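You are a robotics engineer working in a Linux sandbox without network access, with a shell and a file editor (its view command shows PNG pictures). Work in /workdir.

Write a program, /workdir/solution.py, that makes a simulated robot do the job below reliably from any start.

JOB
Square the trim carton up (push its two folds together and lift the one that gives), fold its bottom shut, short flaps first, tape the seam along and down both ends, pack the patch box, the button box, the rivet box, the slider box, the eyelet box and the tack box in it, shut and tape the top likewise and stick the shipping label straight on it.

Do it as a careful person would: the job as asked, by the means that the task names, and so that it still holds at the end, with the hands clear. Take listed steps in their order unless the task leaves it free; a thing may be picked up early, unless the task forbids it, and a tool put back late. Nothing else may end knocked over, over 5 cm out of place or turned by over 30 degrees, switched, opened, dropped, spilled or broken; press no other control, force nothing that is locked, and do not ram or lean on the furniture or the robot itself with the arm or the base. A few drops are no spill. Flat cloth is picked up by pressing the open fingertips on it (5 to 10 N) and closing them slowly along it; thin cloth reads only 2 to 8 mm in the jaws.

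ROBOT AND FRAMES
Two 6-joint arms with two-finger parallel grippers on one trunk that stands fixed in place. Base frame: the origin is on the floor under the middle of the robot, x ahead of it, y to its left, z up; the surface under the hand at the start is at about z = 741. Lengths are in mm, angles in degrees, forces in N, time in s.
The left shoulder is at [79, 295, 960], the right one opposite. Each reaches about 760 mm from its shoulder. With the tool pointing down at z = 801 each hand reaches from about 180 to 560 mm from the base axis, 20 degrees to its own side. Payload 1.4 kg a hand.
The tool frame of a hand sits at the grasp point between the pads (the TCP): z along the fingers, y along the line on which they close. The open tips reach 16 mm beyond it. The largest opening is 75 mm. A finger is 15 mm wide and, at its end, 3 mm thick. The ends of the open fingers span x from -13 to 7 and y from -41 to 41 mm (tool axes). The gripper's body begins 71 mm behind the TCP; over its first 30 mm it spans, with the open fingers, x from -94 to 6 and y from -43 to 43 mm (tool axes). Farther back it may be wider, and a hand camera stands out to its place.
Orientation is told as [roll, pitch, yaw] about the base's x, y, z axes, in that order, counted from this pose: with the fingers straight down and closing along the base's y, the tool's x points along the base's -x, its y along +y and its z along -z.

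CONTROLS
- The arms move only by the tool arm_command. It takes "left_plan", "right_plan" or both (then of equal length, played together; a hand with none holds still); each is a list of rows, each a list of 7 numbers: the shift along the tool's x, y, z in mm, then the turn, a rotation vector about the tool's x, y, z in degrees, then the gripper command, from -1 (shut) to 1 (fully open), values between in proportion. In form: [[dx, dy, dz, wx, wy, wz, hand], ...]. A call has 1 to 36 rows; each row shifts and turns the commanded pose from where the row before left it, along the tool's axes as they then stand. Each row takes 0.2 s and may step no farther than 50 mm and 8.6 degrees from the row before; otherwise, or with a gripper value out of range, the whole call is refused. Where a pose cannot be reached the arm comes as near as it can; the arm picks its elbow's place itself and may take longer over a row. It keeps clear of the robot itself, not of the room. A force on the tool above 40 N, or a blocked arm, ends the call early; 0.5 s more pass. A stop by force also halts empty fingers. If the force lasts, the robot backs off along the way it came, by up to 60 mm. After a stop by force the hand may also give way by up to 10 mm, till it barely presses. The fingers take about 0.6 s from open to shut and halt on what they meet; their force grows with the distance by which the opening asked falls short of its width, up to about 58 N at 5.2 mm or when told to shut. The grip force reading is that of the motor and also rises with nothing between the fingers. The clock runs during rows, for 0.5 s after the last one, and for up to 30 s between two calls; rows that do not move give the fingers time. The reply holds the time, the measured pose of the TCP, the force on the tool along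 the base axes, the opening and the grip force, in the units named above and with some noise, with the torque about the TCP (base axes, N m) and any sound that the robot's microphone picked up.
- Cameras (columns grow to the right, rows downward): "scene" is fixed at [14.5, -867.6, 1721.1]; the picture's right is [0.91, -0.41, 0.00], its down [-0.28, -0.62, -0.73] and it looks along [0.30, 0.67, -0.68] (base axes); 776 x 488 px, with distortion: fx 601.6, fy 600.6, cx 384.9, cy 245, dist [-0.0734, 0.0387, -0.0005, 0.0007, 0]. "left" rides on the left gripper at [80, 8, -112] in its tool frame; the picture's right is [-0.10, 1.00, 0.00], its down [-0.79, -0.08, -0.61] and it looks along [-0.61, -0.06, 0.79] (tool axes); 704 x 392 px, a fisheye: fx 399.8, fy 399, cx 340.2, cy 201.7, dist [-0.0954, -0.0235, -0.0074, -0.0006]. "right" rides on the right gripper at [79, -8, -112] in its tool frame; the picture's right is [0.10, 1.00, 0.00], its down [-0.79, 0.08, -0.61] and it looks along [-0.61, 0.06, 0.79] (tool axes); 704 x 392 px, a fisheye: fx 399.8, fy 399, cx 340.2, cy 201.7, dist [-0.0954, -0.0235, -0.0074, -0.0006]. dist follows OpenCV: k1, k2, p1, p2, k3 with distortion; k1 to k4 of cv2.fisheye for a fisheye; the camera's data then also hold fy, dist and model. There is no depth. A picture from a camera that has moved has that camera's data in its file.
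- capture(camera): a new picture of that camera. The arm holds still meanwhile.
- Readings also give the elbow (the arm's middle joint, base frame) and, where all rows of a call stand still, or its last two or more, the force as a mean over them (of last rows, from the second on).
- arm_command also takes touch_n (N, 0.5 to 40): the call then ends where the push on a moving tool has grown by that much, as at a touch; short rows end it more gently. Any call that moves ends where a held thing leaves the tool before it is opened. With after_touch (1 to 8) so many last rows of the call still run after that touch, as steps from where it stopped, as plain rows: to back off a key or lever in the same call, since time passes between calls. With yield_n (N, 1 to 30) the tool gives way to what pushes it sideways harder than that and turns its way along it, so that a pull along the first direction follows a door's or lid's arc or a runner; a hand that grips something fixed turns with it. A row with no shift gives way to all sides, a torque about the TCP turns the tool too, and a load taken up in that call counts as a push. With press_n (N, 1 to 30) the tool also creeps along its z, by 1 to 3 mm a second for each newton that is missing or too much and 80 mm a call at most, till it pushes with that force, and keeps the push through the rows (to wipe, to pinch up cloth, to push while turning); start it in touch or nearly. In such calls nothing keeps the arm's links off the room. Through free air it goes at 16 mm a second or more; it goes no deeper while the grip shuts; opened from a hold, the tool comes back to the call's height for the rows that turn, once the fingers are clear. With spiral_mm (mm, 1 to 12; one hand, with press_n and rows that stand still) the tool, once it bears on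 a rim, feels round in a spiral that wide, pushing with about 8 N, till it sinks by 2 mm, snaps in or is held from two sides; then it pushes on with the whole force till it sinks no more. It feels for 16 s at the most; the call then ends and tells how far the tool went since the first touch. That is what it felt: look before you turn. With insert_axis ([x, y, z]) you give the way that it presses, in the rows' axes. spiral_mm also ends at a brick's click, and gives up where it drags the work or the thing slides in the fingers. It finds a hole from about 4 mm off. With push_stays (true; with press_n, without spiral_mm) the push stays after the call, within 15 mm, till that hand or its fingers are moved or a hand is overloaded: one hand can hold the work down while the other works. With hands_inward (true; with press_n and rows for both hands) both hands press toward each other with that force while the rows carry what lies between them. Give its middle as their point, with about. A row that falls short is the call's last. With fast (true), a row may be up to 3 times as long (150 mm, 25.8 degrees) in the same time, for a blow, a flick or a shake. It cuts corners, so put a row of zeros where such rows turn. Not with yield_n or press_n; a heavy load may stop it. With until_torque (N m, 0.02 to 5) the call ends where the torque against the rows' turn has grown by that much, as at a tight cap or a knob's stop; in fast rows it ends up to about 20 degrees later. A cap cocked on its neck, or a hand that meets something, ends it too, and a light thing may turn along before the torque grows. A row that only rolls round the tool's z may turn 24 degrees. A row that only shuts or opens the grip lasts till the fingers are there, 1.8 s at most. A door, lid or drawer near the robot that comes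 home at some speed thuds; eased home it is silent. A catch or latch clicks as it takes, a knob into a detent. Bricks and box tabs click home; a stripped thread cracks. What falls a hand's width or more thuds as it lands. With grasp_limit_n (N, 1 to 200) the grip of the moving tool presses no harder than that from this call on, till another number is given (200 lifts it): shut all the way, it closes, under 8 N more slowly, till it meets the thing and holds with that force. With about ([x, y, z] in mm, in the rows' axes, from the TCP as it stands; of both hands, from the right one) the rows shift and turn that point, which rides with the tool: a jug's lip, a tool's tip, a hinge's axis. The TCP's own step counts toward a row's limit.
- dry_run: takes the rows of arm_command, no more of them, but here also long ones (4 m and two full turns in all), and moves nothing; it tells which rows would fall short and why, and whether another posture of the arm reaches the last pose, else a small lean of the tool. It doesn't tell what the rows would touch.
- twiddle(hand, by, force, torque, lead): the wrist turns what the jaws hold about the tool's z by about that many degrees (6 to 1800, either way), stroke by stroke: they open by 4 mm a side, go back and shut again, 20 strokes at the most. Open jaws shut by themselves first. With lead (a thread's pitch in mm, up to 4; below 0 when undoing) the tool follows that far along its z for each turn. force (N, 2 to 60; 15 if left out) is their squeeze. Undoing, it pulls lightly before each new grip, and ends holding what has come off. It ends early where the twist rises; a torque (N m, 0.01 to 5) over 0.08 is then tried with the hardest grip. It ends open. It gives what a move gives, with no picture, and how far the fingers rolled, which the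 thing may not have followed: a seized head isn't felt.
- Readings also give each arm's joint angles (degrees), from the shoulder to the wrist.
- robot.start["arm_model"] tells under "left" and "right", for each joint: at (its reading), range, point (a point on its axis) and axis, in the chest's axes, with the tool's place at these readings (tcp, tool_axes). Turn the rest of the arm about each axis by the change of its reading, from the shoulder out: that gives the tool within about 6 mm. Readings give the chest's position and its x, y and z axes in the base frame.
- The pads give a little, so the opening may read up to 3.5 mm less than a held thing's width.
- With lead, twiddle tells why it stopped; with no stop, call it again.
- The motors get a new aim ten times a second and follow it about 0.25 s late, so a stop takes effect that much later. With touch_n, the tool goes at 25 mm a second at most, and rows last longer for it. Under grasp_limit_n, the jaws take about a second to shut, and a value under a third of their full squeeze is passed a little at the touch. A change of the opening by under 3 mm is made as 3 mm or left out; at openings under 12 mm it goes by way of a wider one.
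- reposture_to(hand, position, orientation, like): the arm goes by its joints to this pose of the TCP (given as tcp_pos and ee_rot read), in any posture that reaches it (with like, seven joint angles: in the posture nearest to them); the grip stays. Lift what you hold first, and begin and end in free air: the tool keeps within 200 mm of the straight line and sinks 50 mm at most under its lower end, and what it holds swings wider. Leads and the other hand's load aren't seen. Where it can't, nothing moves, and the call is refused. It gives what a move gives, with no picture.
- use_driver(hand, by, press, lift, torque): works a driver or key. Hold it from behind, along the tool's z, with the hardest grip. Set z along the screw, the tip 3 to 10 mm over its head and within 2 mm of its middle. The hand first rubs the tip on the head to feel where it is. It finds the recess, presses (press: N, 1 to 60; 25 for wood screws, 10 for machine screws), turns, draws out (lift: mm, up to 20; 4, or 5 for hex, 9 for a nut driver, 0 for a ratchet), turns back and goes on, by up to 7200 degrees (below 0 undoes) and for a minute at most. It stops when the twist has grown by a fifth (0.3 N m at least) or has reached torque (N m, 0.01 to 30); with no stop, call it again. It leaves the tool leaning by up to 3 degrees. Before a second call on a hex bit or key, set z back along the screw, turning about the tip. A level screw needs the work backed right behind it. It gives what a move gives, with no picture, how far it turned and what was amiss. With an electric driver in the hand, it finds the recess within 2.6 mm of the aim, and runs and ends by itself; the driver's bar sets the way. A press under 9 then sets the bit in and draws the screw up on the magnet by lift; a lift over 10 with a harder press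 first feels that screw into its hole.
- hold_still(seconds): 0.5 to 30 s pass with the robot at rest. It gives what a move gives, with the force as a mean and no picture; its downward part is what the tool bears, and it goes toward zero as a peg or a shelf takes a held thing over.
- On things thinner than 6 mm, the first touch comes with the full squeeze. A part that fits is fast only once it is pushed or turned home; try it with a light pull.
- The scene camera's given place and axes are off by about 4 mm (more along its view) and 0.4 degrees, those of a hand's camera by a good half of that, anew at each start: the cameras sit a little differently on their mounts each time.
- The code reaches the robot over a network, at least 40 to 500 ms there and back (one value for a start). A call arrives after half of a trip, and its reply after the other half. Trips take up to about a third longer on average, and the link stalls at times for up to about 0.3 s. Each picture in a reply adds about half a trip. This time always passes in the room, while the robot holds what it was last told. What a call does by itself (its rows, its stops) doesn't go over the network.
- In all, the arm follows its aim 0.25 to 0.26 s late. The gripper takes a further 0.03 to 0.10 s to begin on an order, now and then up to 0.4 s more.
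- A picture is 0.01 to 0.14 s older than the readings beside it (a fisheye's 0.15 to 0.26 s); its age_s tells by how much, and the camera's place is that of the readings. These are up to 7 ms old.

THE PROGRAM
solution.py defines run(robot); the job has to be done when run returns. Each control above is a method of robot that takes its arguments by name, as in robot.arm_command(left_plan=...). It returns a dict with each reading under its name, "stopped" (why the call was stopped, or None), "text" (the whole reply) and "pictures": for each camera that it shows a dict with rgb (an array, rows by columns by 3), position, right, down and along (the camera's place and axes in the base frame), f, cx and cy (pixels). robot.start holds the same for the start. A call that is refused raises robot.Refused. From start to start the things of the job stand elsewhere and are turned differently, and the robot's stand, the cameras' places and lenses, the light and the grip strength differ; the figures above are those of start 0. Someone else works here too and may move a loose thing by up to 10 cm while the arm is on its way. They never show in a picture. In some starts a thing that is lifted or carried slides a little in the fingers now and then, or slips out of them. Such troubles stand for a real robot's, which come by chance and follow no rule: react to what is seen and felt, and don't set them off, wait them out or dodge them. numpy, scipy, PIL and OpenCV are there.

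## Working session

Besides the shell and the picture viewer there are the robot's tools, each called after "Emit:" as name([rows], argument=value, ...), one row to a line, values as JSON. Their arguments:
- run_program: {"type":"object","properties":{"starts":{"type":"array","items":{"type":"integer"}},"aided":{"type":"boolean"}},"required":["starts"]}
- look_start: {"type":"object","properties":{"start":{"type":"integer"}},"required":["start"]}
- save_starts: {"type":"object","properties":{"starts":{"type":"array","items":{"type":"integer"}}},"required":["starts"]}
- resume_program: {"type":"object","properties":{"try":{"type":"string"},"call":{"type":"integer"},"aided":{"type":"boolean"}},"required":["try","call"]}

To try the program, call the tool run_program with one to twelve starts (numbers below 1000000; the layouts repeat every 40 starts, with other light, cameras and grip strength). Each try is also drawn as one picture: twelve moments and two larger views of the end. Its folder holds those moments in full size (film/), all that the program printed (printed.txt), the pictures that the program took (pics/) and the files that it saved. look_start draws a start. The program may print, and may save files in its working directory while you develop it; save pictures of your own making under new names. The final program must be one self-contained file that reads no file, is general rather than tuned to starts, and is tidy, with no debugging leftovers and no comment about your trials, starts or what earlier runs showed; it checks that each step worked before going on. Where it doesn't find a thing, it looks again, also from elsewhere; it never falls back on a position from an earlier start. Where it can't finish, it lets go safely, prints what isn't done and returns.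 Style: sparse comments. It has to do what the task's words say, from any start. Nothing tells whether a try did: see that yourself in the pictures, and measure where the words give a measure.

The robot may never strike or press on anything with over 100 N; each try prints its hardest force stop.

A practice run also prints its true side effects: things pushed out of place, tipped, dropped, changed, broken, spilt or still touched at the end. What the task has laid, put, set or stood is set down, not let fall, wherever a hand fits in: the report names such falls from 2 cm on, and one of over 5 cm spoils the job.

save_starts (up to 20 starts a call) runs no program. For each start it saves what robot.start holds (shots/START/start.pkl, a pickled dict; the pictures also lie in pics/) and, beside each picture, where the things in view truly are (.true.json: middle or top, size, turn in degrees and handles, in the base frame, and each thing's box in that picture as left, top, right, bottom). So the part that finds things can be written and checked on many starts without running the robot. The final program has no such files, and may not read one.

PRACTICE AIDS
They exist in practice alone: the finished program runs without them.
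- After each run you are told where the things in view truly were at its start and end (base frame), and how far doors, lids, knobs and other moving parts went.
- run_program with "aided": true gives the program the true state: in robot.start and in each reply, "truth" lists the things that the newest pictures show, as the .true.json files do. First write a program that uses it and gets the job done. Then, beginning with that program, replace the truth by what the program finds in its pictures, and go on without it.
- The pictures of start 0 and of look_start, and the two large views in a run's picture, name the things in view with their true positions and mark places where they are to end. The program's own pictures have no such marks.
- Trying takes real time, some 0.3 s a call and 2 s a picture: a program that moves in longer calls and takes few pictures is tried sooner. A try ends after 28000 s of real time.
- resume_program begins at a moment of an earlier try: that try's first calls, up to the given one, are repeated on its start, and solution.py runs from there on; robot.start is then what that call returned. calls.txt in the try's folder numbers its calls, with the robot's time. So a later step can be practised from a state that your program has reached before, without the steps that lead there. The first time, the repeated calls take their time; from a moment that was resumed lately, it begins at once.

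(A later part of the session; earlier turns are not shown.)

```bash
cd /workdir && sed -n 1,125p src/f_job.py; sed -n 288,326p src/d_see.py; sed -n 392,495p src/d_see.py
```

```text
# ---------------------------------------------------------------- the job

# Joint angles, left and right, that show the table from many sides and tell the arms' errors apart.
LOOKS = (((2, -1, 94, 75, 90, 2), (46, 2, 116, 31, 116, 22)), ((6, 29, 59, 77, 79, -35), (39, 29, 78, 53, 109, 11)),
         ((5, 40, 67, 75, 84, -85), (48, 1, 121, 12, 109, -11)), ((-14, 17, 134, -49, 57, -55), (6, 14, 129, 17, 25, 79)),
         ((-15, 16, 112, 63, 37, -49), (8, 35, 83, 46, 52, -64)), ((46, 32, 86, 61, 132, 66), (-16, 29, 123, -42, 33, 80)),
         ((33, 2, 128, 11, 111, 47), (-15, 14, 119, 6, 56, -57)), ((45, 13, 104, 2, 133, -23), (1, 12, 85, 64, 103, 31)),
         ((41, 11, 109, 46, 127, -95), (-34, 8, 84, 75, 89, -3)), ((34, -11, 96, 71, 83, -16), (34, -11, 96, 71, 83, -16)))
SEARCH = ((-13, -12, 108, 74, 101, 26), (-19, 28, 70, 80, 91, 95), (5, -4, 95, 78, 90, 0), (-17, 12, 75, 75, 81, -71),
          (-17, 4, 82, 67, 115, -100), (20, 12, 85, 73, 112, -62), (34, -11, 96, 71, 83, -16))
WATCH, ASIDE = (V(*LOOKS[-1][0]), V(15, -25, 80, 78, 95, -50)), V(-25, -5, 92, 70, 90, 0)
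GUN = "tape gun"

# Angle, radius, lean, jaw gap, torque and slope of the push, as the fingertips follow a flap.
# A finger only grips while it lies within some 40 degrees of the card, hence the small leans at first.
BRACE = (0, -8, 33, 75)
SHORT_FOLD = ((0, 62, 30, 75, 60, 75), (15, 62, 22, 75, 220, 60), (28, 61, 11, 75, 300, 47), (40, 60, 2, 75, 330, 37), (58, 58, 16, 75, 360, 22),
              (75, 58, 26, 75, 380, 10), (90, 60, 30, 75, 400, 0), (105, 60, 28, 73, 420, 0), (120, 60, 26, 62, 440, 0),
              (135, 60, 24, 50, 400, 0), (146, 60, 20, 40, 260, 0), (158, 60, 12, 28, 140, 0))
LONG_FOLD = ((0, 66, 32, 75, 80, 75), (10, 66, 28, 75, 240, 70), (20, 66, 20, 75, 360, 62), (30, 66, 20, 75, 430, 54), (42, 64, 25, 75, 470, 44),
             (53, 62, 28, 75, 480, 34), (64, 61, 30, 75, 480, 24), (76, 60, 31, 75, 480, 14), (90, 60, 30, 75, 520, 2))

# Across the seam and height of each box's inner lower edge, and its roll while it is set down.
# Two stacks in the middle leave the short flaps room to be bent in.
SLOTS = dict(zip(BOXES, ((-12, 0, 14), (7, 0, 4), (-15, 36, 8), (9, 34, 4), (-16, 66, 5), (10, 64, 4))))


class Job:
    def __init__(self, robot):
        self.arms = Arms(robot)
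        self.carton = self.table = self.label = self.gun = self.gun_home = self.gun_held = None
        self.boxes, self.taken_at, self.leeway = {}, {}, dict.fromkeys(BOXES, 0)
        self.handled, self.loose, self.work_edge, self.strips = None, (), 300, 0
        self.lost_over_carton = self.taped = self.label_tried = False

    # ------------------------------------------------------------ looking

    def survey(self):
        arms, views = self.arms, []
        arms.room.update(unknown=[block((500, 0, 760), (350, 700, 75))], leaflet=[block((760, 0, 860), (140, 400, 140))])
        for left, right in LOOKS:
            arms.travel(left=V(*left), right=V(*right), grip=OPEN, still=2, margin=20)
            views += [arms.picture(s) for s in SIDES]
        arms.correct(fit_errors(arms.nominal, views))
        arms.gain = {s: white_balance([view for view in views if view.side == s]) for s in SIDES}
        for view in views:
            view.gain, (view.p, view.R) = arms.gain[view.side], camera_pose(arms.nominal[view.side], view, arms.error[view.side])
        note("survey", keep=("survey", views))
        self.table = Table(views)
        arms.room["leaflet"] = [find_leaflet(views) or arms.room["leaflet"][0]]
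        self.label = self.look_for("label", partial(find_label, table=self.table), "right", views)
        arms.room["feeder"] = feeder_blocks(self.label)
        self.look_for_gun(views)
        for name in reversed(BOXES):
            self.look_for_box(name, views)
        self.expect(self.look_for("carton", find_flat_carton, "right", views))
        del arms.room["unknown"]
        note("found", self, check=views)

    def look_for(self, name, find, first, views=()):
        """Finds a thing in some pictures, or else in more that one hand and then the other takes of the table."""
        views = list(views)
        found = views and find(views)
        for s in (first, OTHER[first]):
            if not found:
                self.park(OTHER[s])
                for joints in SEARCH:
                    self.arms.travel(grip=OPEN, still=2, **{s: V(*joints)})
                    views.append(self.arms.picture(s))
                note("search %s" % name, keep=("search", views, name))
                found = find(views)
        if not found:
            raise Failed("the %s is not to be seen" % name)
        return found

    def expect(self, carton):
        self.carton = carton
        self.arms.room["carton"] = carton.panels()

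    def watch(self, looks=1):
        """Looks at the carton from above and takes over where and how it stands."""
        views, fit = [], (0, None)
        for k, joints in enumerate(WATCH, 1):
            if fit[0] < 0.19:
                self.arms.travel(grip=OPEN, still=2, left=joints, right=joints)
                views += [self.arms.picture(s) for s in SIDES]
                fit = fit_carton(views, self.carton, self.loose) if k >= looks else fit
        if fit[0] < 0.19:
            fit = max(fit, fit_carton(views, self.carton, self.loose, wide=True), key=lambda fit: fit[0])
        evident, carton = fit
        note("watch", keep=("carton", views, self.carton, self.loose), found=carton)
        if evident < 0.1:
            raise Failed("the carton is not to be seen")
        self.expect(carton)
        return carton

    def park(self, s):
        if np.abs(self.arms.aim(s) - PARK).max() > 5:
            self.arms.travel(**{s: PARK})

    def put_back(self, s):
        """Sets what a hand holds down where it was taken."""
        arms, pose = self.arms, self.taken_at[s]
        way = self.handled == GUN and self.gun_landing() or [raised(pose, 45)]
        for away in (V(15, 0, 70), V(45, 0, 30), V(-30, 0, 40)):
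            with suppress(Failed):
                arms.go(step=15, **{s: shifted(arms.pose(s), away)})
            with suppress(Failed):
                arms.travel(speed=0.7, **{s: way[0]})
                arms.go(step=15, **{s: way})
                arms.release(s)
                arms.go(step=12, **{s: raised(pose, 2)})
            if arms.holds[s] is None:
                return
        raise Failed("a held thing cannot be set down")

    def let_go(self):
        """Puts back what the hands hold, opens them and draws back those that are down among the things."""
        arms = self.arms
        if self.carton:
            self.expect(self.carton)
        for s in sorted(SIDES, key=lambda s: arms.holds[s] is not None):
            if arms.holds[s] is not None:

def painted(views, paint, spots, radius=0):
    """Roughly the share of the pictures that show a paint on the near side of each spot; steep views count most."""
    found, seen = 0, 0.05
    for view in views:
        away = (spots - view.p) * V(1, 1, 0)
        local = np.float32((spots - view.p - radius * away / (np.linalg.norm(away, axis=-1, keepdims=True) + 30)) @ view.R)
        weight = (view.p[2] - spots[..., 2]) ** 2 / (local * local).sum(-1)
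        found += weight * np.maximum(evidence(view, 0, local, LAYER[paint]), 0)
        seen += weight * evidence(view, 0, local, LAYER["any"])
    return np.float32(found / seen)


def level_grid(z, step=5):
    return np.stack(np.broadcast_arrays(np.arange(150, 901, step)[:, None], np.arange(-950, 801, step), z), -1)


def blobs(views, paint, z, size, table, count=4, radius=0):
    """The likeliest places of a patch of paint, about size across, at a height over the table."""
    spots = level_grid(z)
    share = painted(views, paint, spots, radius)
    heat = (blur(share, size / 18) - 0.8 * blur(share, size / 6)) * table.under(spots, 20)
    peaks = np.argwhere((heat == cv2.dilate(heat, np.ones((7, 7)))) & (heat > 0.02))
    return [spots[i, j] for i, j in sorted(peaks, key=lambda k: -heat[k[0], k[1]])[:count]]


def search(views, spots, fit, screens=(), possible=bool):
    """The best of the shapes that a function fits about some spots; or None."""
    fits = []
    for spot in spots:
        near = showing(views, spot, screens)[:6]
        if near:
            shape = fit(near, spot).settled(near, (1, 0.5))[1]
            edges, paint, share = shape.support(near)
            if possible(shape):
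                fits.append(((edges + 0.3 * paint) * min(share / 2 + 0.3, 1), (shape, near)))
    return best(fits)[0] if fits and (sure(*best(fits), 0.08, 0, 0.3) or sure(*best(fits), 0.04, 0.25, 1.5)) else None



def gun_shape(origin, R, spacing=6):
    handle = block(origin + R @ V(-60, 0, 1), (65, 10.3, 12), R)
    shape = Shape(origin, R, spacing, faces(handle))
    for sheet in faces(handle):
        shape.fill(sheet, "red", 0.4)
        shape.outline(sheet, 0.7)
    hub = origin + R @ HUB
    spokes = np.array([R @ V(cos(a), sin(a), 0) for a in np.arange(0, 360, 1.3 * spacing)])
    for radius, paint, weight in ((18, "red", 0.2), (31, "red", 0.4), (35.5, None, 1), (46, "tape", 0.4), (52.5, None, 0.7)):
        shape.dots(hub + spokes * radius, paint, weight, np.cross(EZ, spokes))
    return shape


def fit_gun(view, guess):
    shape = locate([gun_shape(guess[0], rz(yaw) @ guess[1]) for yaw in (-12, 0, 12)], [view], square(27, 3), (-4, 0, 4), 6, (2.1, 1, 0.5))
    return (shape.centre, shape.R) if sure(shape, [view], 0.18, 0.12, 0.1) else None


def fit_roller(view, guess, across):
    """Where the middle of the hanging gun's roller is, by the tape that runs round it; or None."""
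    aside, up = np.meshgrid(np.arange(-70, 71), np.arange(-42, 26))
    hue, rich, _ = hsv(view.sample(guess + across * aside[..., None] + EZ * up[..., None], blur(view.rgb, 0.7)) * view.gain)
    tape = np.float32(np.clip((rich - 0.6) / 0.2, 0, 1) * (np.abs(hue - 34) < 9))
    without_glint = cv2.morphologyEx(tape, cv2.MORPH_CLOSE, np.ones((9, 1)))
    end = np.pad(np.ones((12, 49), np.float32), ((6, 0), (6, 6)))
    _, match, _, (i, j) = cv2.minMaxLoc(cv2.matchTemplate(without_glint, end / end.sum() - (1 - end) / (1 - end).sum(), cv2.TM_CCORR))
    note("   support %d" % (100 * match))
    return guess + across * (i - 40) + EZ * (j - 25) if match > 0.7 else None


def gun_about(views, spot):
    shapes = [gun_shape(V(*spot[:2], GUN_HEIGHT) - rz(yaw) @ HUB * V(1, 1, 0), rz(yaw), 12) for yaw in range(0, 360, 8)]
    shape = locate(shapes, views, square(45, 5), (0,), 6, (4, 2.5, 1.5))
    return gun_shape(shape.centre, shape.R)


def find_gun(views, table):
    shape = search(views, blobs(views, "tape", GUN_HEIGHT + 10, 130, table), gun_about)
    return shape and (shape.centre, shape.R)


def label_shape(centre, R, feeder, spacing=5):
    sheet = block(centre - EZ * 2.5 * feeder, (LABEL[1] / 2, LABEL[0] / 2, 0), R)
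    body = faces(block(centre + R @ V(-62, 0, -40), (57, 57, 34), R)) if feeder else []
    shape = Shape(centre, R, spacing, body + [sheet])
    shape.outline(sheet)
    shape.outline(block(sheet[0], sheet[2] - 3, R), 0.5, "white")
    for face in body:
        shape.outline(face, 0.25)
        shape.fill(face, "grey", 0.4, 3)
    return shape


def fit_label(view, guess, feeder=False):
    shapes, turns = [label_shape(*guess, feeder)], np.arange(-9, 10, 3)
    shape = close_up(shapes, view, 15, turns) if feeder else locate(shapes, [view], square(20, 2.5), turns, 4, (2.1, 1, 0.5))
    return (shape.centre, shape.R) if sure(shape, [view], 0.12, 0.55) else None


def label_about(views, spot):
    shapes = [label_shape(V(*spot[:2], FEEDER_TOP) + rz(yaw) @ EX * 58, rz(yaw), True, 10) for yaw in range(120, 241, 8)]
    shape = locate(shapes, views, square(45, 5), (0,), 4)
    return label_shape(shape.centre, shape.R, True)


def find_label(views, table):
    shape = search(views, blobs(views, "grey", FEEDER_TOP - 35, 120, table), label_about)
    return shape and (shape.centre, shape.R)


def find_leaflet(views):
    """A block that covers the leaflet, which leans back at the rear of the table."""
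    foot, slope, half = V(0, 0, TABLE), turn(EY, -56.5), V(155, 211, 0)
    sheet, shape = block(foot + slope[:, 0] * half[0], half, slope), Shape(foot, np.eye(3), 30)
    shape.outline(sheet)
    shape.outline(block(sheet[0], half - 12, slope), 0.5, "white")
    shape.fill(sheet, "wood", -0.2, 2)
    shifts = np.array([(x, y, 0) for x in range(540, 830, 9) for y in range(-260, 260, 12)], float)
    shape = locate([shape], views[::2], shifts, np.arange(-20, 21, 5), 4, (5, 2.5, 1.5))
    note("leaflet %s %.0f" % (I(shape.centre), heading(shape.R[:, 0])))
    return block(shape.centre + shape.R @ slope @ V(half[0], 0, -70), half + V(10, 4, 73), shape.R @ slope) if sure(shape, views, 0.1, 0.1) else None


class Table:
    """Where the wooden table ends; its edges run along the robot's axes."""

    def __init__(self, views):
        spots = level_grid(TABLE)
        x, y = spots[:, 0, 0], spots[0, :, 1]
        wood = painted(views, "wood", spots) - painted(views, "white", spots) - 0.15
        along, across = np.cumsum(wood[(x > 330) & (x < 760)].mean(0)), np.cumsum(wood[:, (y > -560) & (y < 420)].mean(1))
        self.near, self.left, self.right = x[across[x < 400].argmin()] + 3, y[y > 300][along[y > 300].argmax()] + 2, y[along[y < -400].argmin()] + 3

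    def under(self, points, beyond=0):
        return (points[..., 0] > self.near - beyond) & (points[..., 1] < self.left + beyond) & (points[..., 1] > self.right - beyond)

    def holds(self, points, margin=8):
        return bool(self.under(points, -margin).all())
```

```bash
cd /workdir/tmp && export OMP_NUM_THREADS=1 && cat > tc.py <<'E'
exec(open('lib.py').read())
k,vs,a=load('/workdir/runs/133_start272/see_030_survey.pkl')
T=Table(vs); print(T.near,T.left,T.right); print([I(b) for b in blobs(vs,'red',TABLE+16,55,T,16,30)])
spots=level_grid(TABLE); x,y=spots[:,0,0],spots[0,:,1]
wood=painted(vs,'wood',spots); white=painted(vs,'white',spots)
print(I(100*(wood-white-0.15)[:,(y>-560)&(y<420)].mean(1)[:50]))
sh=box_about('slider box',False,showing(vs,V(231,306,755))[:6],V(231,306,755)); print(I(sh.centre), sh.support(showing(vs,V(231,306,755))[:6]))
g=level_grid(TABLE,2.5); acc=[]
for v in vs:
    ok=evidence(v,0,np.float32((g-v.p)@v.R),LAYER['any'])>0.5
    im=np.float32(v.sample(g,v.rgb))*v.gain; im[~ok]=np.nan; acc.append(im)
m=np.nan_to_num(np.nanmedian(acc,0))[::-1,::-1]
w=cv2.resize(np.dstack([wood,wood,white])*255,m.shape[1::-1])[::-1,::-1]
save('m.png',[m,w,vs[0].rgb,cv2.imread(sorted(glob.glob('/workdir/runs/133_start272/film/*'))[0])[...,::-1]],2,0.8)
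E
python3 tc.py 2>&1 | grep -v -i warn
```

```text
233.0 512.0 -772.0
['445,-585,757', '325,-610,757', '230,305,757', '245,-640,757']
-48,-67,-77,-52,-26,-17,-12,-8,-4,1,-1,-4,-5,-4,-3,-4,-2,4,29,37,36,35,36,38,39,40,42,42,42,45,48,50,52,54,53,52,54,54,54,53,54,54,54,52,50,50,50,49,48,49
227,304,756 (np.float64(0.2345663571822277), np.float64(0.3301926546651843), np.float64(2.223404255319149))
```

View /workdir/tmp/m.png

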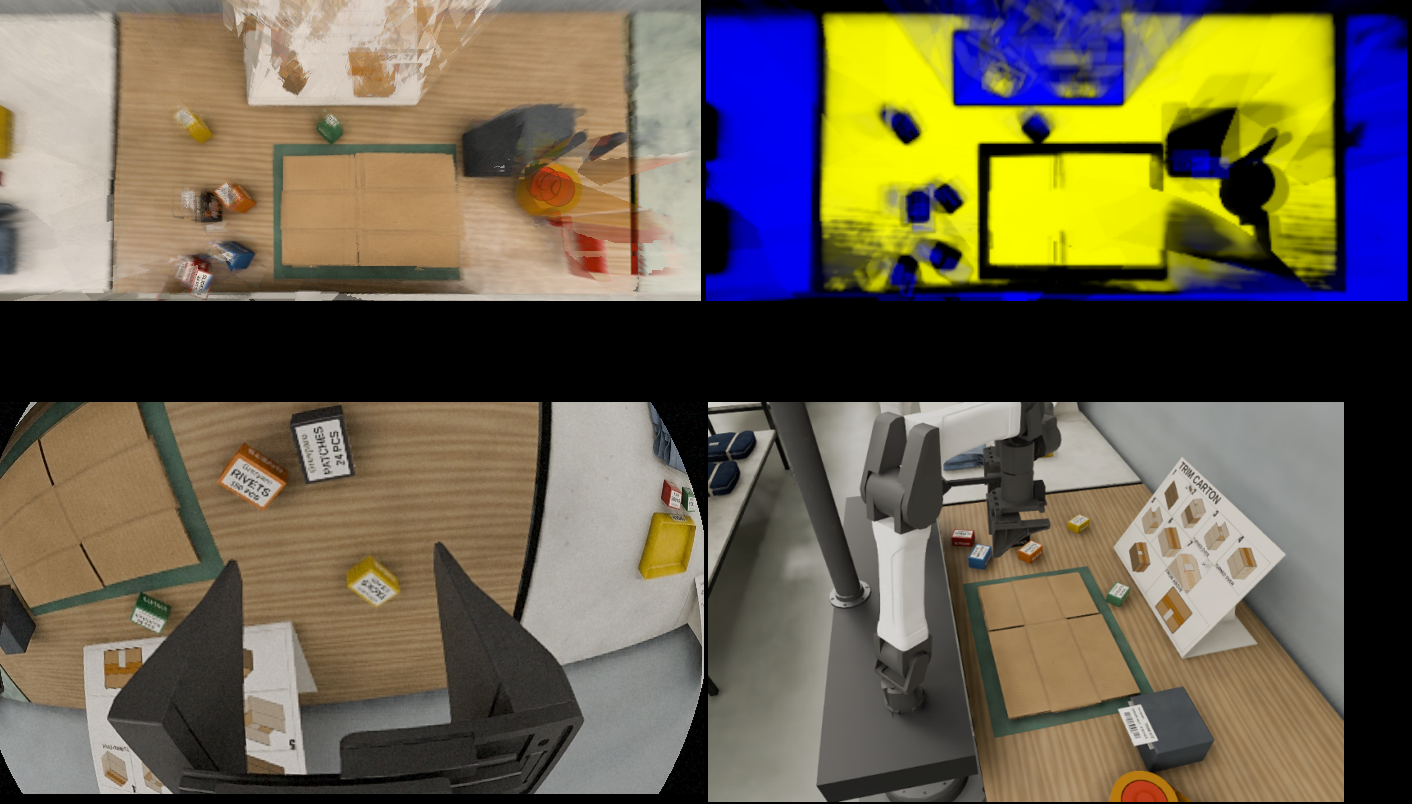

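```bash
cd /workdir/tmp && export OMP_NUM_THREADS=1 && grep -n "table\.near\|table\.holds\|table\.under\|table\.left\|table\.right" ../src/*.py | cut -c1-210; cat > tc2.py <<'E'
exec(open('lib.py').read())
from multiprocessing import Pool
def one(it):
    s,f=it
    try: k,vs,a=load(f)
    except Exception: return None
    spots=level_grid(TABLE)
    return s,{p:np.float16(painted(vs,p,spots)) for p in ('wood','white','green','pale','grey')}
S=[it for it in surveys().items()]; print(len(S))
with Pool(2) as p: R=[r for r in p.map(one,S) if r]
pickle.dump(R,open('tablemaps.pkl','wb'))
E
time timeout 400 python3 tc2.py
```

```text
../src/d_see.py:309:    heat = (blur(share, size / 18) - 0.8 * blur(share, size / 6)) * table.under(spots, 20)
../src/d_see.py:378:        return table.holds(shape.centre) and distance([shape.centre], others) > 8 and all(norm((shape.centre - box[0])[:2]) > 20 for box in boxes)
../src/f_job.py:164:        places = [(x, y) for x in range(400, 309, -15) for y in range(-140, -19, 15) if x == 400 or x - 70 > self.table.near]
../src/g_tape.py:69:            if (self.table.holds(footprint(blocks[1:]), -8) and footprint(blocks)[:, 1].max() < aside - 225
../src/g_tape.py:83:            if all(self.table.holds(footprint(gun_blocks(*gun)[1:]), -overhang) for gun in guns) and self.arms.is_free("right", poses, margin):
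../src/h_boxes.py:106:        return self.table.holds(footprint([box])) and distance(footprint([box]), room["boxes"] + room["carton"] + room["leaflet"]) > 8
../src/h_boxes.py:180:        grid = [V(x, y) for x in range(270, 641, 20) for y in range(100, 561, 20) if x > self.table.near + 45 and y < self.table.left - 28]
134
real	4m28.393s
user	8m12.232s
sys	0m27.711s
```

```bash
cd /workdir/tmp && export OMP_NUM_THREADS=1 && cat > tc3.py <<'E'
exec(open('lib.py').read())
R=pickle.load(open('tablemaps.pkl','rb'))
spots=level_grid(TABLE); x,y=spots[:,0,0],spots[0,:,1]
def edges(wood):
    along, across = np.cumsum(wood[(x > 330) & (x < 760)].mean(0)), np.cumsum(wood[:, (y > -560) & (y < 420)].mean(1))
    return x[across[x < 400].argmin()] + 3, y[y > 300][along[y > 300].argmax()] + 2, y[along[y < -400].argmin()] + 3
from collections import defaultdict
D=defaultdict(list)
for s,m in R:
    m={k:np.float32(v) for k,v in m.items()}
    o=edges(m['wood']-m['white']-0.15); n=edges(m['wood']-0.08)
    prof=m['wood'][:, (y > -560) & (y < 420)].mean(1)
    D[s%40].append((o,n[0],prof[x<n[0]-12].max(initial=0),prof[(x>n[0]+12)&(x<400)].min()))
for l in sorted(D): print(l,'old',I([d[0][0] for d in D[l]]),'new',I([d[1] for d in D[l]]),'off %d on %d'%(100*max(d[2] for d in D[l]),100*min(d[3] for d in D[l])),'L',I([d[0][1] for d in D[l]]),'R',I([d[0][2] for d in D[l]]))
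E
python3 tc3.py
```

```text
0 old 223,223,223,223 new 223,223,218,223 off 0 on 16 L 512,512,512,512 R -767,-767,-772,-772
1 old 178,193,193,178,178 new 173,178,178,173,173 off 0 on 29 L 567,567,567,562,567 R -717,-722,-722,-722,-722
2 old 273,273,273,273 new 268,268,268,268 off 0 on 13 L 562,562,562,562 R -722,-722,-722,-722
3 old 268,268,268,268,273 new 268,268,268,268,268 off 0 on 20 L 467,467,462,467,467 R -822,-822,-822,-822,-822
4 old 223,223,223,223 new 218,223,223,218 off 0 on 59 L 417,417,417,417 R -872,-872,-872,-872
5 old 328,273,273,268,273 new 268,268,268,268,268 off 0 on 6 L 607,607,607,612,607 R -677,-672,-677,-677,-677
6 old 223,223,223,223 new 218,218,223,218 off 0 on 29 L 462,462,462,462 R -822,-827,-827,-822
7 old 223,223,223,223 new 218,218,218,223 off 0 on 29 L 512,517,512,517 R -777,-772,-772,-772
8 old 178,178,178,193,178 new 173,173,173,178,173 off 0 on 29 L 512,512,512,512,512 R -777,-782,-777,-782,-777
9 old 198,188,183,173 new 178,173,173,168 off 0 on 21 L 562,557,562,562 R -722,-722,-722,-722
10 old 223,223,223 new 223,223,223 off 0 on 16 L 517,512,517 R -772,-772,-772
11 old 178,178,193,178,173 new 173,173,178,173,173 off 0 on 23 L 512,512,512,512,512 R -772,-772,-772,-772,-772
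12 old 223,223,228 new 223,223,223 off 0 on 25 L 462,462,462 R -832,-832,-837
13 old 268,273 new 268,268 off 0 on 55 L 612,612 R -677,-677
14 old 178,188,178 new 178,178,173 off 0 on 35 L 462,462,467 R -827,-822,-822
15 old 173,188,173,173,178 new 173,173,173,173,173 off 0 on 26 L 417,417,417,422,417 R -862,-867,-867,-867,-867
16 old 223,223,223,223 new 223,223,223,223 off 0 on 14 L 462,467,467,462 R -822,-822,-822,-822
17 old 273,273,268 new 268,268,268 off 4 on 38 L 467,467,462 R -817,-822,-822
18 old 173,173 new 173,168 off 1 on 50 L 562,562 R -722,-722
19 old 183,178,178,178 new 178,173,173,173 off 0 on 24 L 467,462,462,467 R -822,-827,-827,-822
20 old 268,273 new 268,268 off 0 on 32 L 612,612 R -672,-672
21 old 268,268,273 new 263,263,263 off 1 on 47 L 517,517,517 R -767,-767,-762
22 old 173,183,188,183,178 new 173,173,173,173,173 off 0 on 22 L 617,612,612,617,612 R -672,-672,-672,-672,-672
23 old 268,273 new 268,268 off 0 on 18 L 512,512 R -767,-772
24 old 223,223 new 223,223 off 0 on 24 L 462,462 R -822,-822
25 old 223,223 new 223,223 off 0 on 24 L 612,612 R -677,-677
26 old 178,188,183 new 173,178,178 off 0 on 33 L 512,512,512 R -777,-777,-777
27 old 223,223 new 203,198 off 0 on 23 L 467,462 R -827,-822
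28 old 223,223 new 218,218 off 0 on 22 L 512,517 R -767,-767
29 old 218,223,218,223 new 218,218,218,218 off 0 on 36 L 417,417,417,417 R -862,-867,-867,-867
30 old 268,268,273,273,273,273 new 268,268,268,268,268,268 off 2 on 42 L 467,462,462,462,462,462 R -822,-827,-822,-827,-822,-827
31 old 273,273,273 new 268,268,268 off 0 on 24 L 417,412,417 R -867,-867,-862
32 old 178,173,233 new 173,173,178 off 0 on 12 L 512,512,512 R -772,-772,-772
33 old 223,223 new 218,218 off 0 on 25 L 567,562 R -722,-722
34 old 223,223 new 218,223 off 0 on 21 L 417,417 R -872,-867
35 old 223,223 new 223,223 off 0 on 20 L 467,462 R -822,-822
36 old 268,273,273 new 268,268,268 off 0 on 49 L 562,562,562 R -722,-722,-722
37 old 223,223 new 218,218 off 0 on 50 L 562,562 R -722,-722
38 old 273,273,273 new 268,268,268 off 0 on 47 L 512,512,512 R -772,-772,-772
39 old 193,168,178 new 168,153,168 off 6 on 11 L 467,467,462 R -822,-817,-817
```

```bash
cd /workdir/tmp && export OMP_NUM_THREADS=1 && python3 - <<'E'
from ed import *
sub('src/d_see.py','''        wood = painted(views, "wood", spots) - painted(views, "white", spots) - 0.15
        along, across = np.cumsum(wood[(x > 330) & (x < 760)].mean(0)), np.cumsum(wood[:, (y > -560) & (y < 420)].mean(1))
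''','''        wood, white = painted(views, "wood", spots), painted(views, "white", spots)
        along = np.cumsum((wood - white)[(x > 330) & (x < 760)].mean(0) - 0.15)
        # The mat and glare leave little wood to see along the near edge.
        across = np.cumsum(wood[:, (y > -560) & (y < 420)].mean(1) - 0.08)
''')
sub('src/d_see.py','table.holds(shape.centre) and','table.holds(shape.centre, -10) and')
E
cat > tc4.py <<'E'
exec(open('lib.py').read())
k,vs,a=load('/workdir/runs/133_start272/see_030_survey.pkl')
T=Table(vs); print(T.near,T.left,T.right); B={}
for n in reversed(BOXES):
    b=B[n]=find_box(vs,n,T,[block((400,-620,770),(200,130,60)),block((510,-415,780),(60,60,40))],B.values(),False); print(n,I(b[0]),seen(vs)[n]['centre'])
E
python3 tc4.py; python3 tl.py '13[13]'; cd ..; grep -n "^#6[01][0-9] \|KEY" runs/133_start276/log.txt | cut -c1-170 | tail -22; grep -n "^#4[1-6][0-9] " runs/133_start277/log.txt | cut -c1-150 | head -20
```

```text
178.0 512.0 -772.0
tack box 574,304,755 [578.0, 303.0, 754.0]
eyelet box 573,-23,755 [576.0, -22.0, 755.0]
slider box 227,304,756 [231.0, 306.0, 755.0]
rivet box 403,196,756 [404.0, 197.0, 755.0]
button box 264,202,758 [265.0, 204.0, 757.0]
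patch box 380,274,759 [381.0, 275.0, 758.0]
near bottom 59(-49) 60(-48) 60(-47) 60(-45) 61(-51) 61(-50) 61(-50) 61(-47) 61(-47) 61(-44) 62(-51) 62(-50) 62(-50) 62(-47) 63(-52) 63(-50) 99(-51) 99(-49) 99(-49)
near top 99(-54) 99(-53) 99(-53) 99(-53) 99(-52) 99(-51) 99(-51) 99(-51) 99(-51) 99(-51) 99(-50) 99(-50) 99(-50) 99(-50) 99(-50) 99(-49) 99(-49)
far bottom 61(-52) 64(-52) 64(-51) 66(-51) 68(-52) 69(-50)
far top 99(-52) 99(-51) 99(-51) 99(-50) 99(-50) 99(-50) 99(-50) 99(-50) 99(-50) 99(-50) 99(-50) 99(-49) 99(-49) 99(-49) 99(-49) 99(-48) 99(-48)
181:  KEY #292 heard snap
346:#600 roll (65, 12, 24, 1, -7) at 71,2,10 F 0,0,-7 w 21.8 lean 23
347:#601 roll (92, 12, 33, 1, -6) at 94,-2,9 F 1,1,-4 w 21.8 lean 32
348:#602 roll (108, 12, 40, 0, -5) at 106,1,9 F 0,0,-3 w 21.8 lean 40
349:#603 roll (124, 10, 47, 0, -2) at 125,-5,6 F 1,1,1 w 21.8 lean 46
350:#604 roll (136, -4, 51) at 138,-5,3 F 0,0,1 w 21.8 lean 50
351:#605 roll (136, -22, 52) at 139,-6,-15 F 0,0,0 w 21.8 lean 51
352:#606 roll (134, -22, 52, -2) at 134,-4,-17 F -1,1,0 w 21.8 lean 51
353:#607 roll (134, -24, 52, -5, -1) at 136,-1,-22 F -3,0,0 w 21.8 lean 51
354:#608 roll (134, -35, 51, -6, -2) at 138,2,-35 F -5,-1,-2 w 21.8 lean 51
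355:  KEY #609 heard rip, snap, rip
356:#609 roll (134, -48, 47, -6, -2) at 139,1,-56 F -5,-1,-1 w 21.8 lean 47
357:#610 roll (134, -48, 42, -4, -1) at 137,1,-53 F -3,-1,-1 w 21.8 lean 42
358:  KEY #611 heard snap
359:#611 roll (134, -48, 38, -4, -1) at 140,0,-52 F -4,-2,-2 w 21.8 lean 39
360:#612 roll (134, -48, 34) at 139,-6,-49 F 0,1,1 w 21.8 lean 33
361:#613 roll (155, -48, 34) at 154,2,-50 F 1,2,1 w 21.8 lean 33
362:#614 roll (170, -36, 34) at 171,1,-37 F 0,1,0 w 21.8 lean 34
363:#617 low way 0
224:#410    button box in the carton: [np.int64(46)]
226:#412 rivet box 261,311,757 46 h30 e -1,-1,2 -1.1 tilt 0 sup 22,91,50
227:#415 rivet box 261,312,757 47 h30 e 0,0,2 -0.3 tilt 0 sup 26,88,51
228:#418 grasped rivet box (1, 1, 0, 0, -10) w 41.6
230:#420 TROUBLE a held thing slipped out of the fingers pack:2319>put_in:2336>travel:521>play:400
231:#423 watch C 390,32,794 yaw -15 up 0,0,100 sh 92 fl 0,0,0,0|90,101,90,102 e -1,0,1 0.7 sh 0 fl -1,0,1,0 sup 26,-1,92
232:#438 search rivet box
233:#438 rivet box found 329,333,756 42 h30 e -1,1,1 0.9 tilt 0 sup 21,29,192
234:#438 shift rivet box left (0, 1, 0, 0, np.float64(0.0)) from [328.7 332.8] to [470. 280.]
235:#440 rivet box 329,334,757 43 h30 e 0,1,2 1.7 tilt 0 sup 19,71,55
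236:#440 tack box 433,381,755 46 h28 e -1,2,1 0.1 tilt 0 sup 24,74,57
237:#440 eyelet box 373,302,755 -36 h28 e 0,0,1 0.1 tilt 0 sup 16,31,54
238:#443 rivet box 330,334,757 42 h30 e 1,1,2 0.9 tilt 0 sup 22,74,51
239:#446 grasped rivet box (0, 1, 0, 0, np.float64(0.0)) w 59.4
240:#452 rivet box 472,280,755 105 h30 e -1,1,0 0.0 tilt 0 sup 21,80,55
241:#454 rivet box 473,281,753 106 h30 e 0,0,-2 0.8 tilt 0 sup 22,93,50
242:#454 eyelet box 371,301,755 -36 h28 e -1,-2,1 0.1 tilt 0 sup 27,34,47
243:#458 rivet box 473,280,755 106 h30 e -1,0,0 0.8 tilt 0 sup 25,89,51
244:#461 grasped rivet box (1, -1, 0, 0, -10) w 41.6
```

```bash
cd /workdir && export OMP_NUM_THREADS=1 && python3 final.py && cp solution.py old/final_134.py && rm -rf old/src_134 && cp -r src old/src_134 && S=3 NOMOCK=1 python3 mk.py t1.py
```

```text
unused: [] dev: []
2445 lines; longest 167
```

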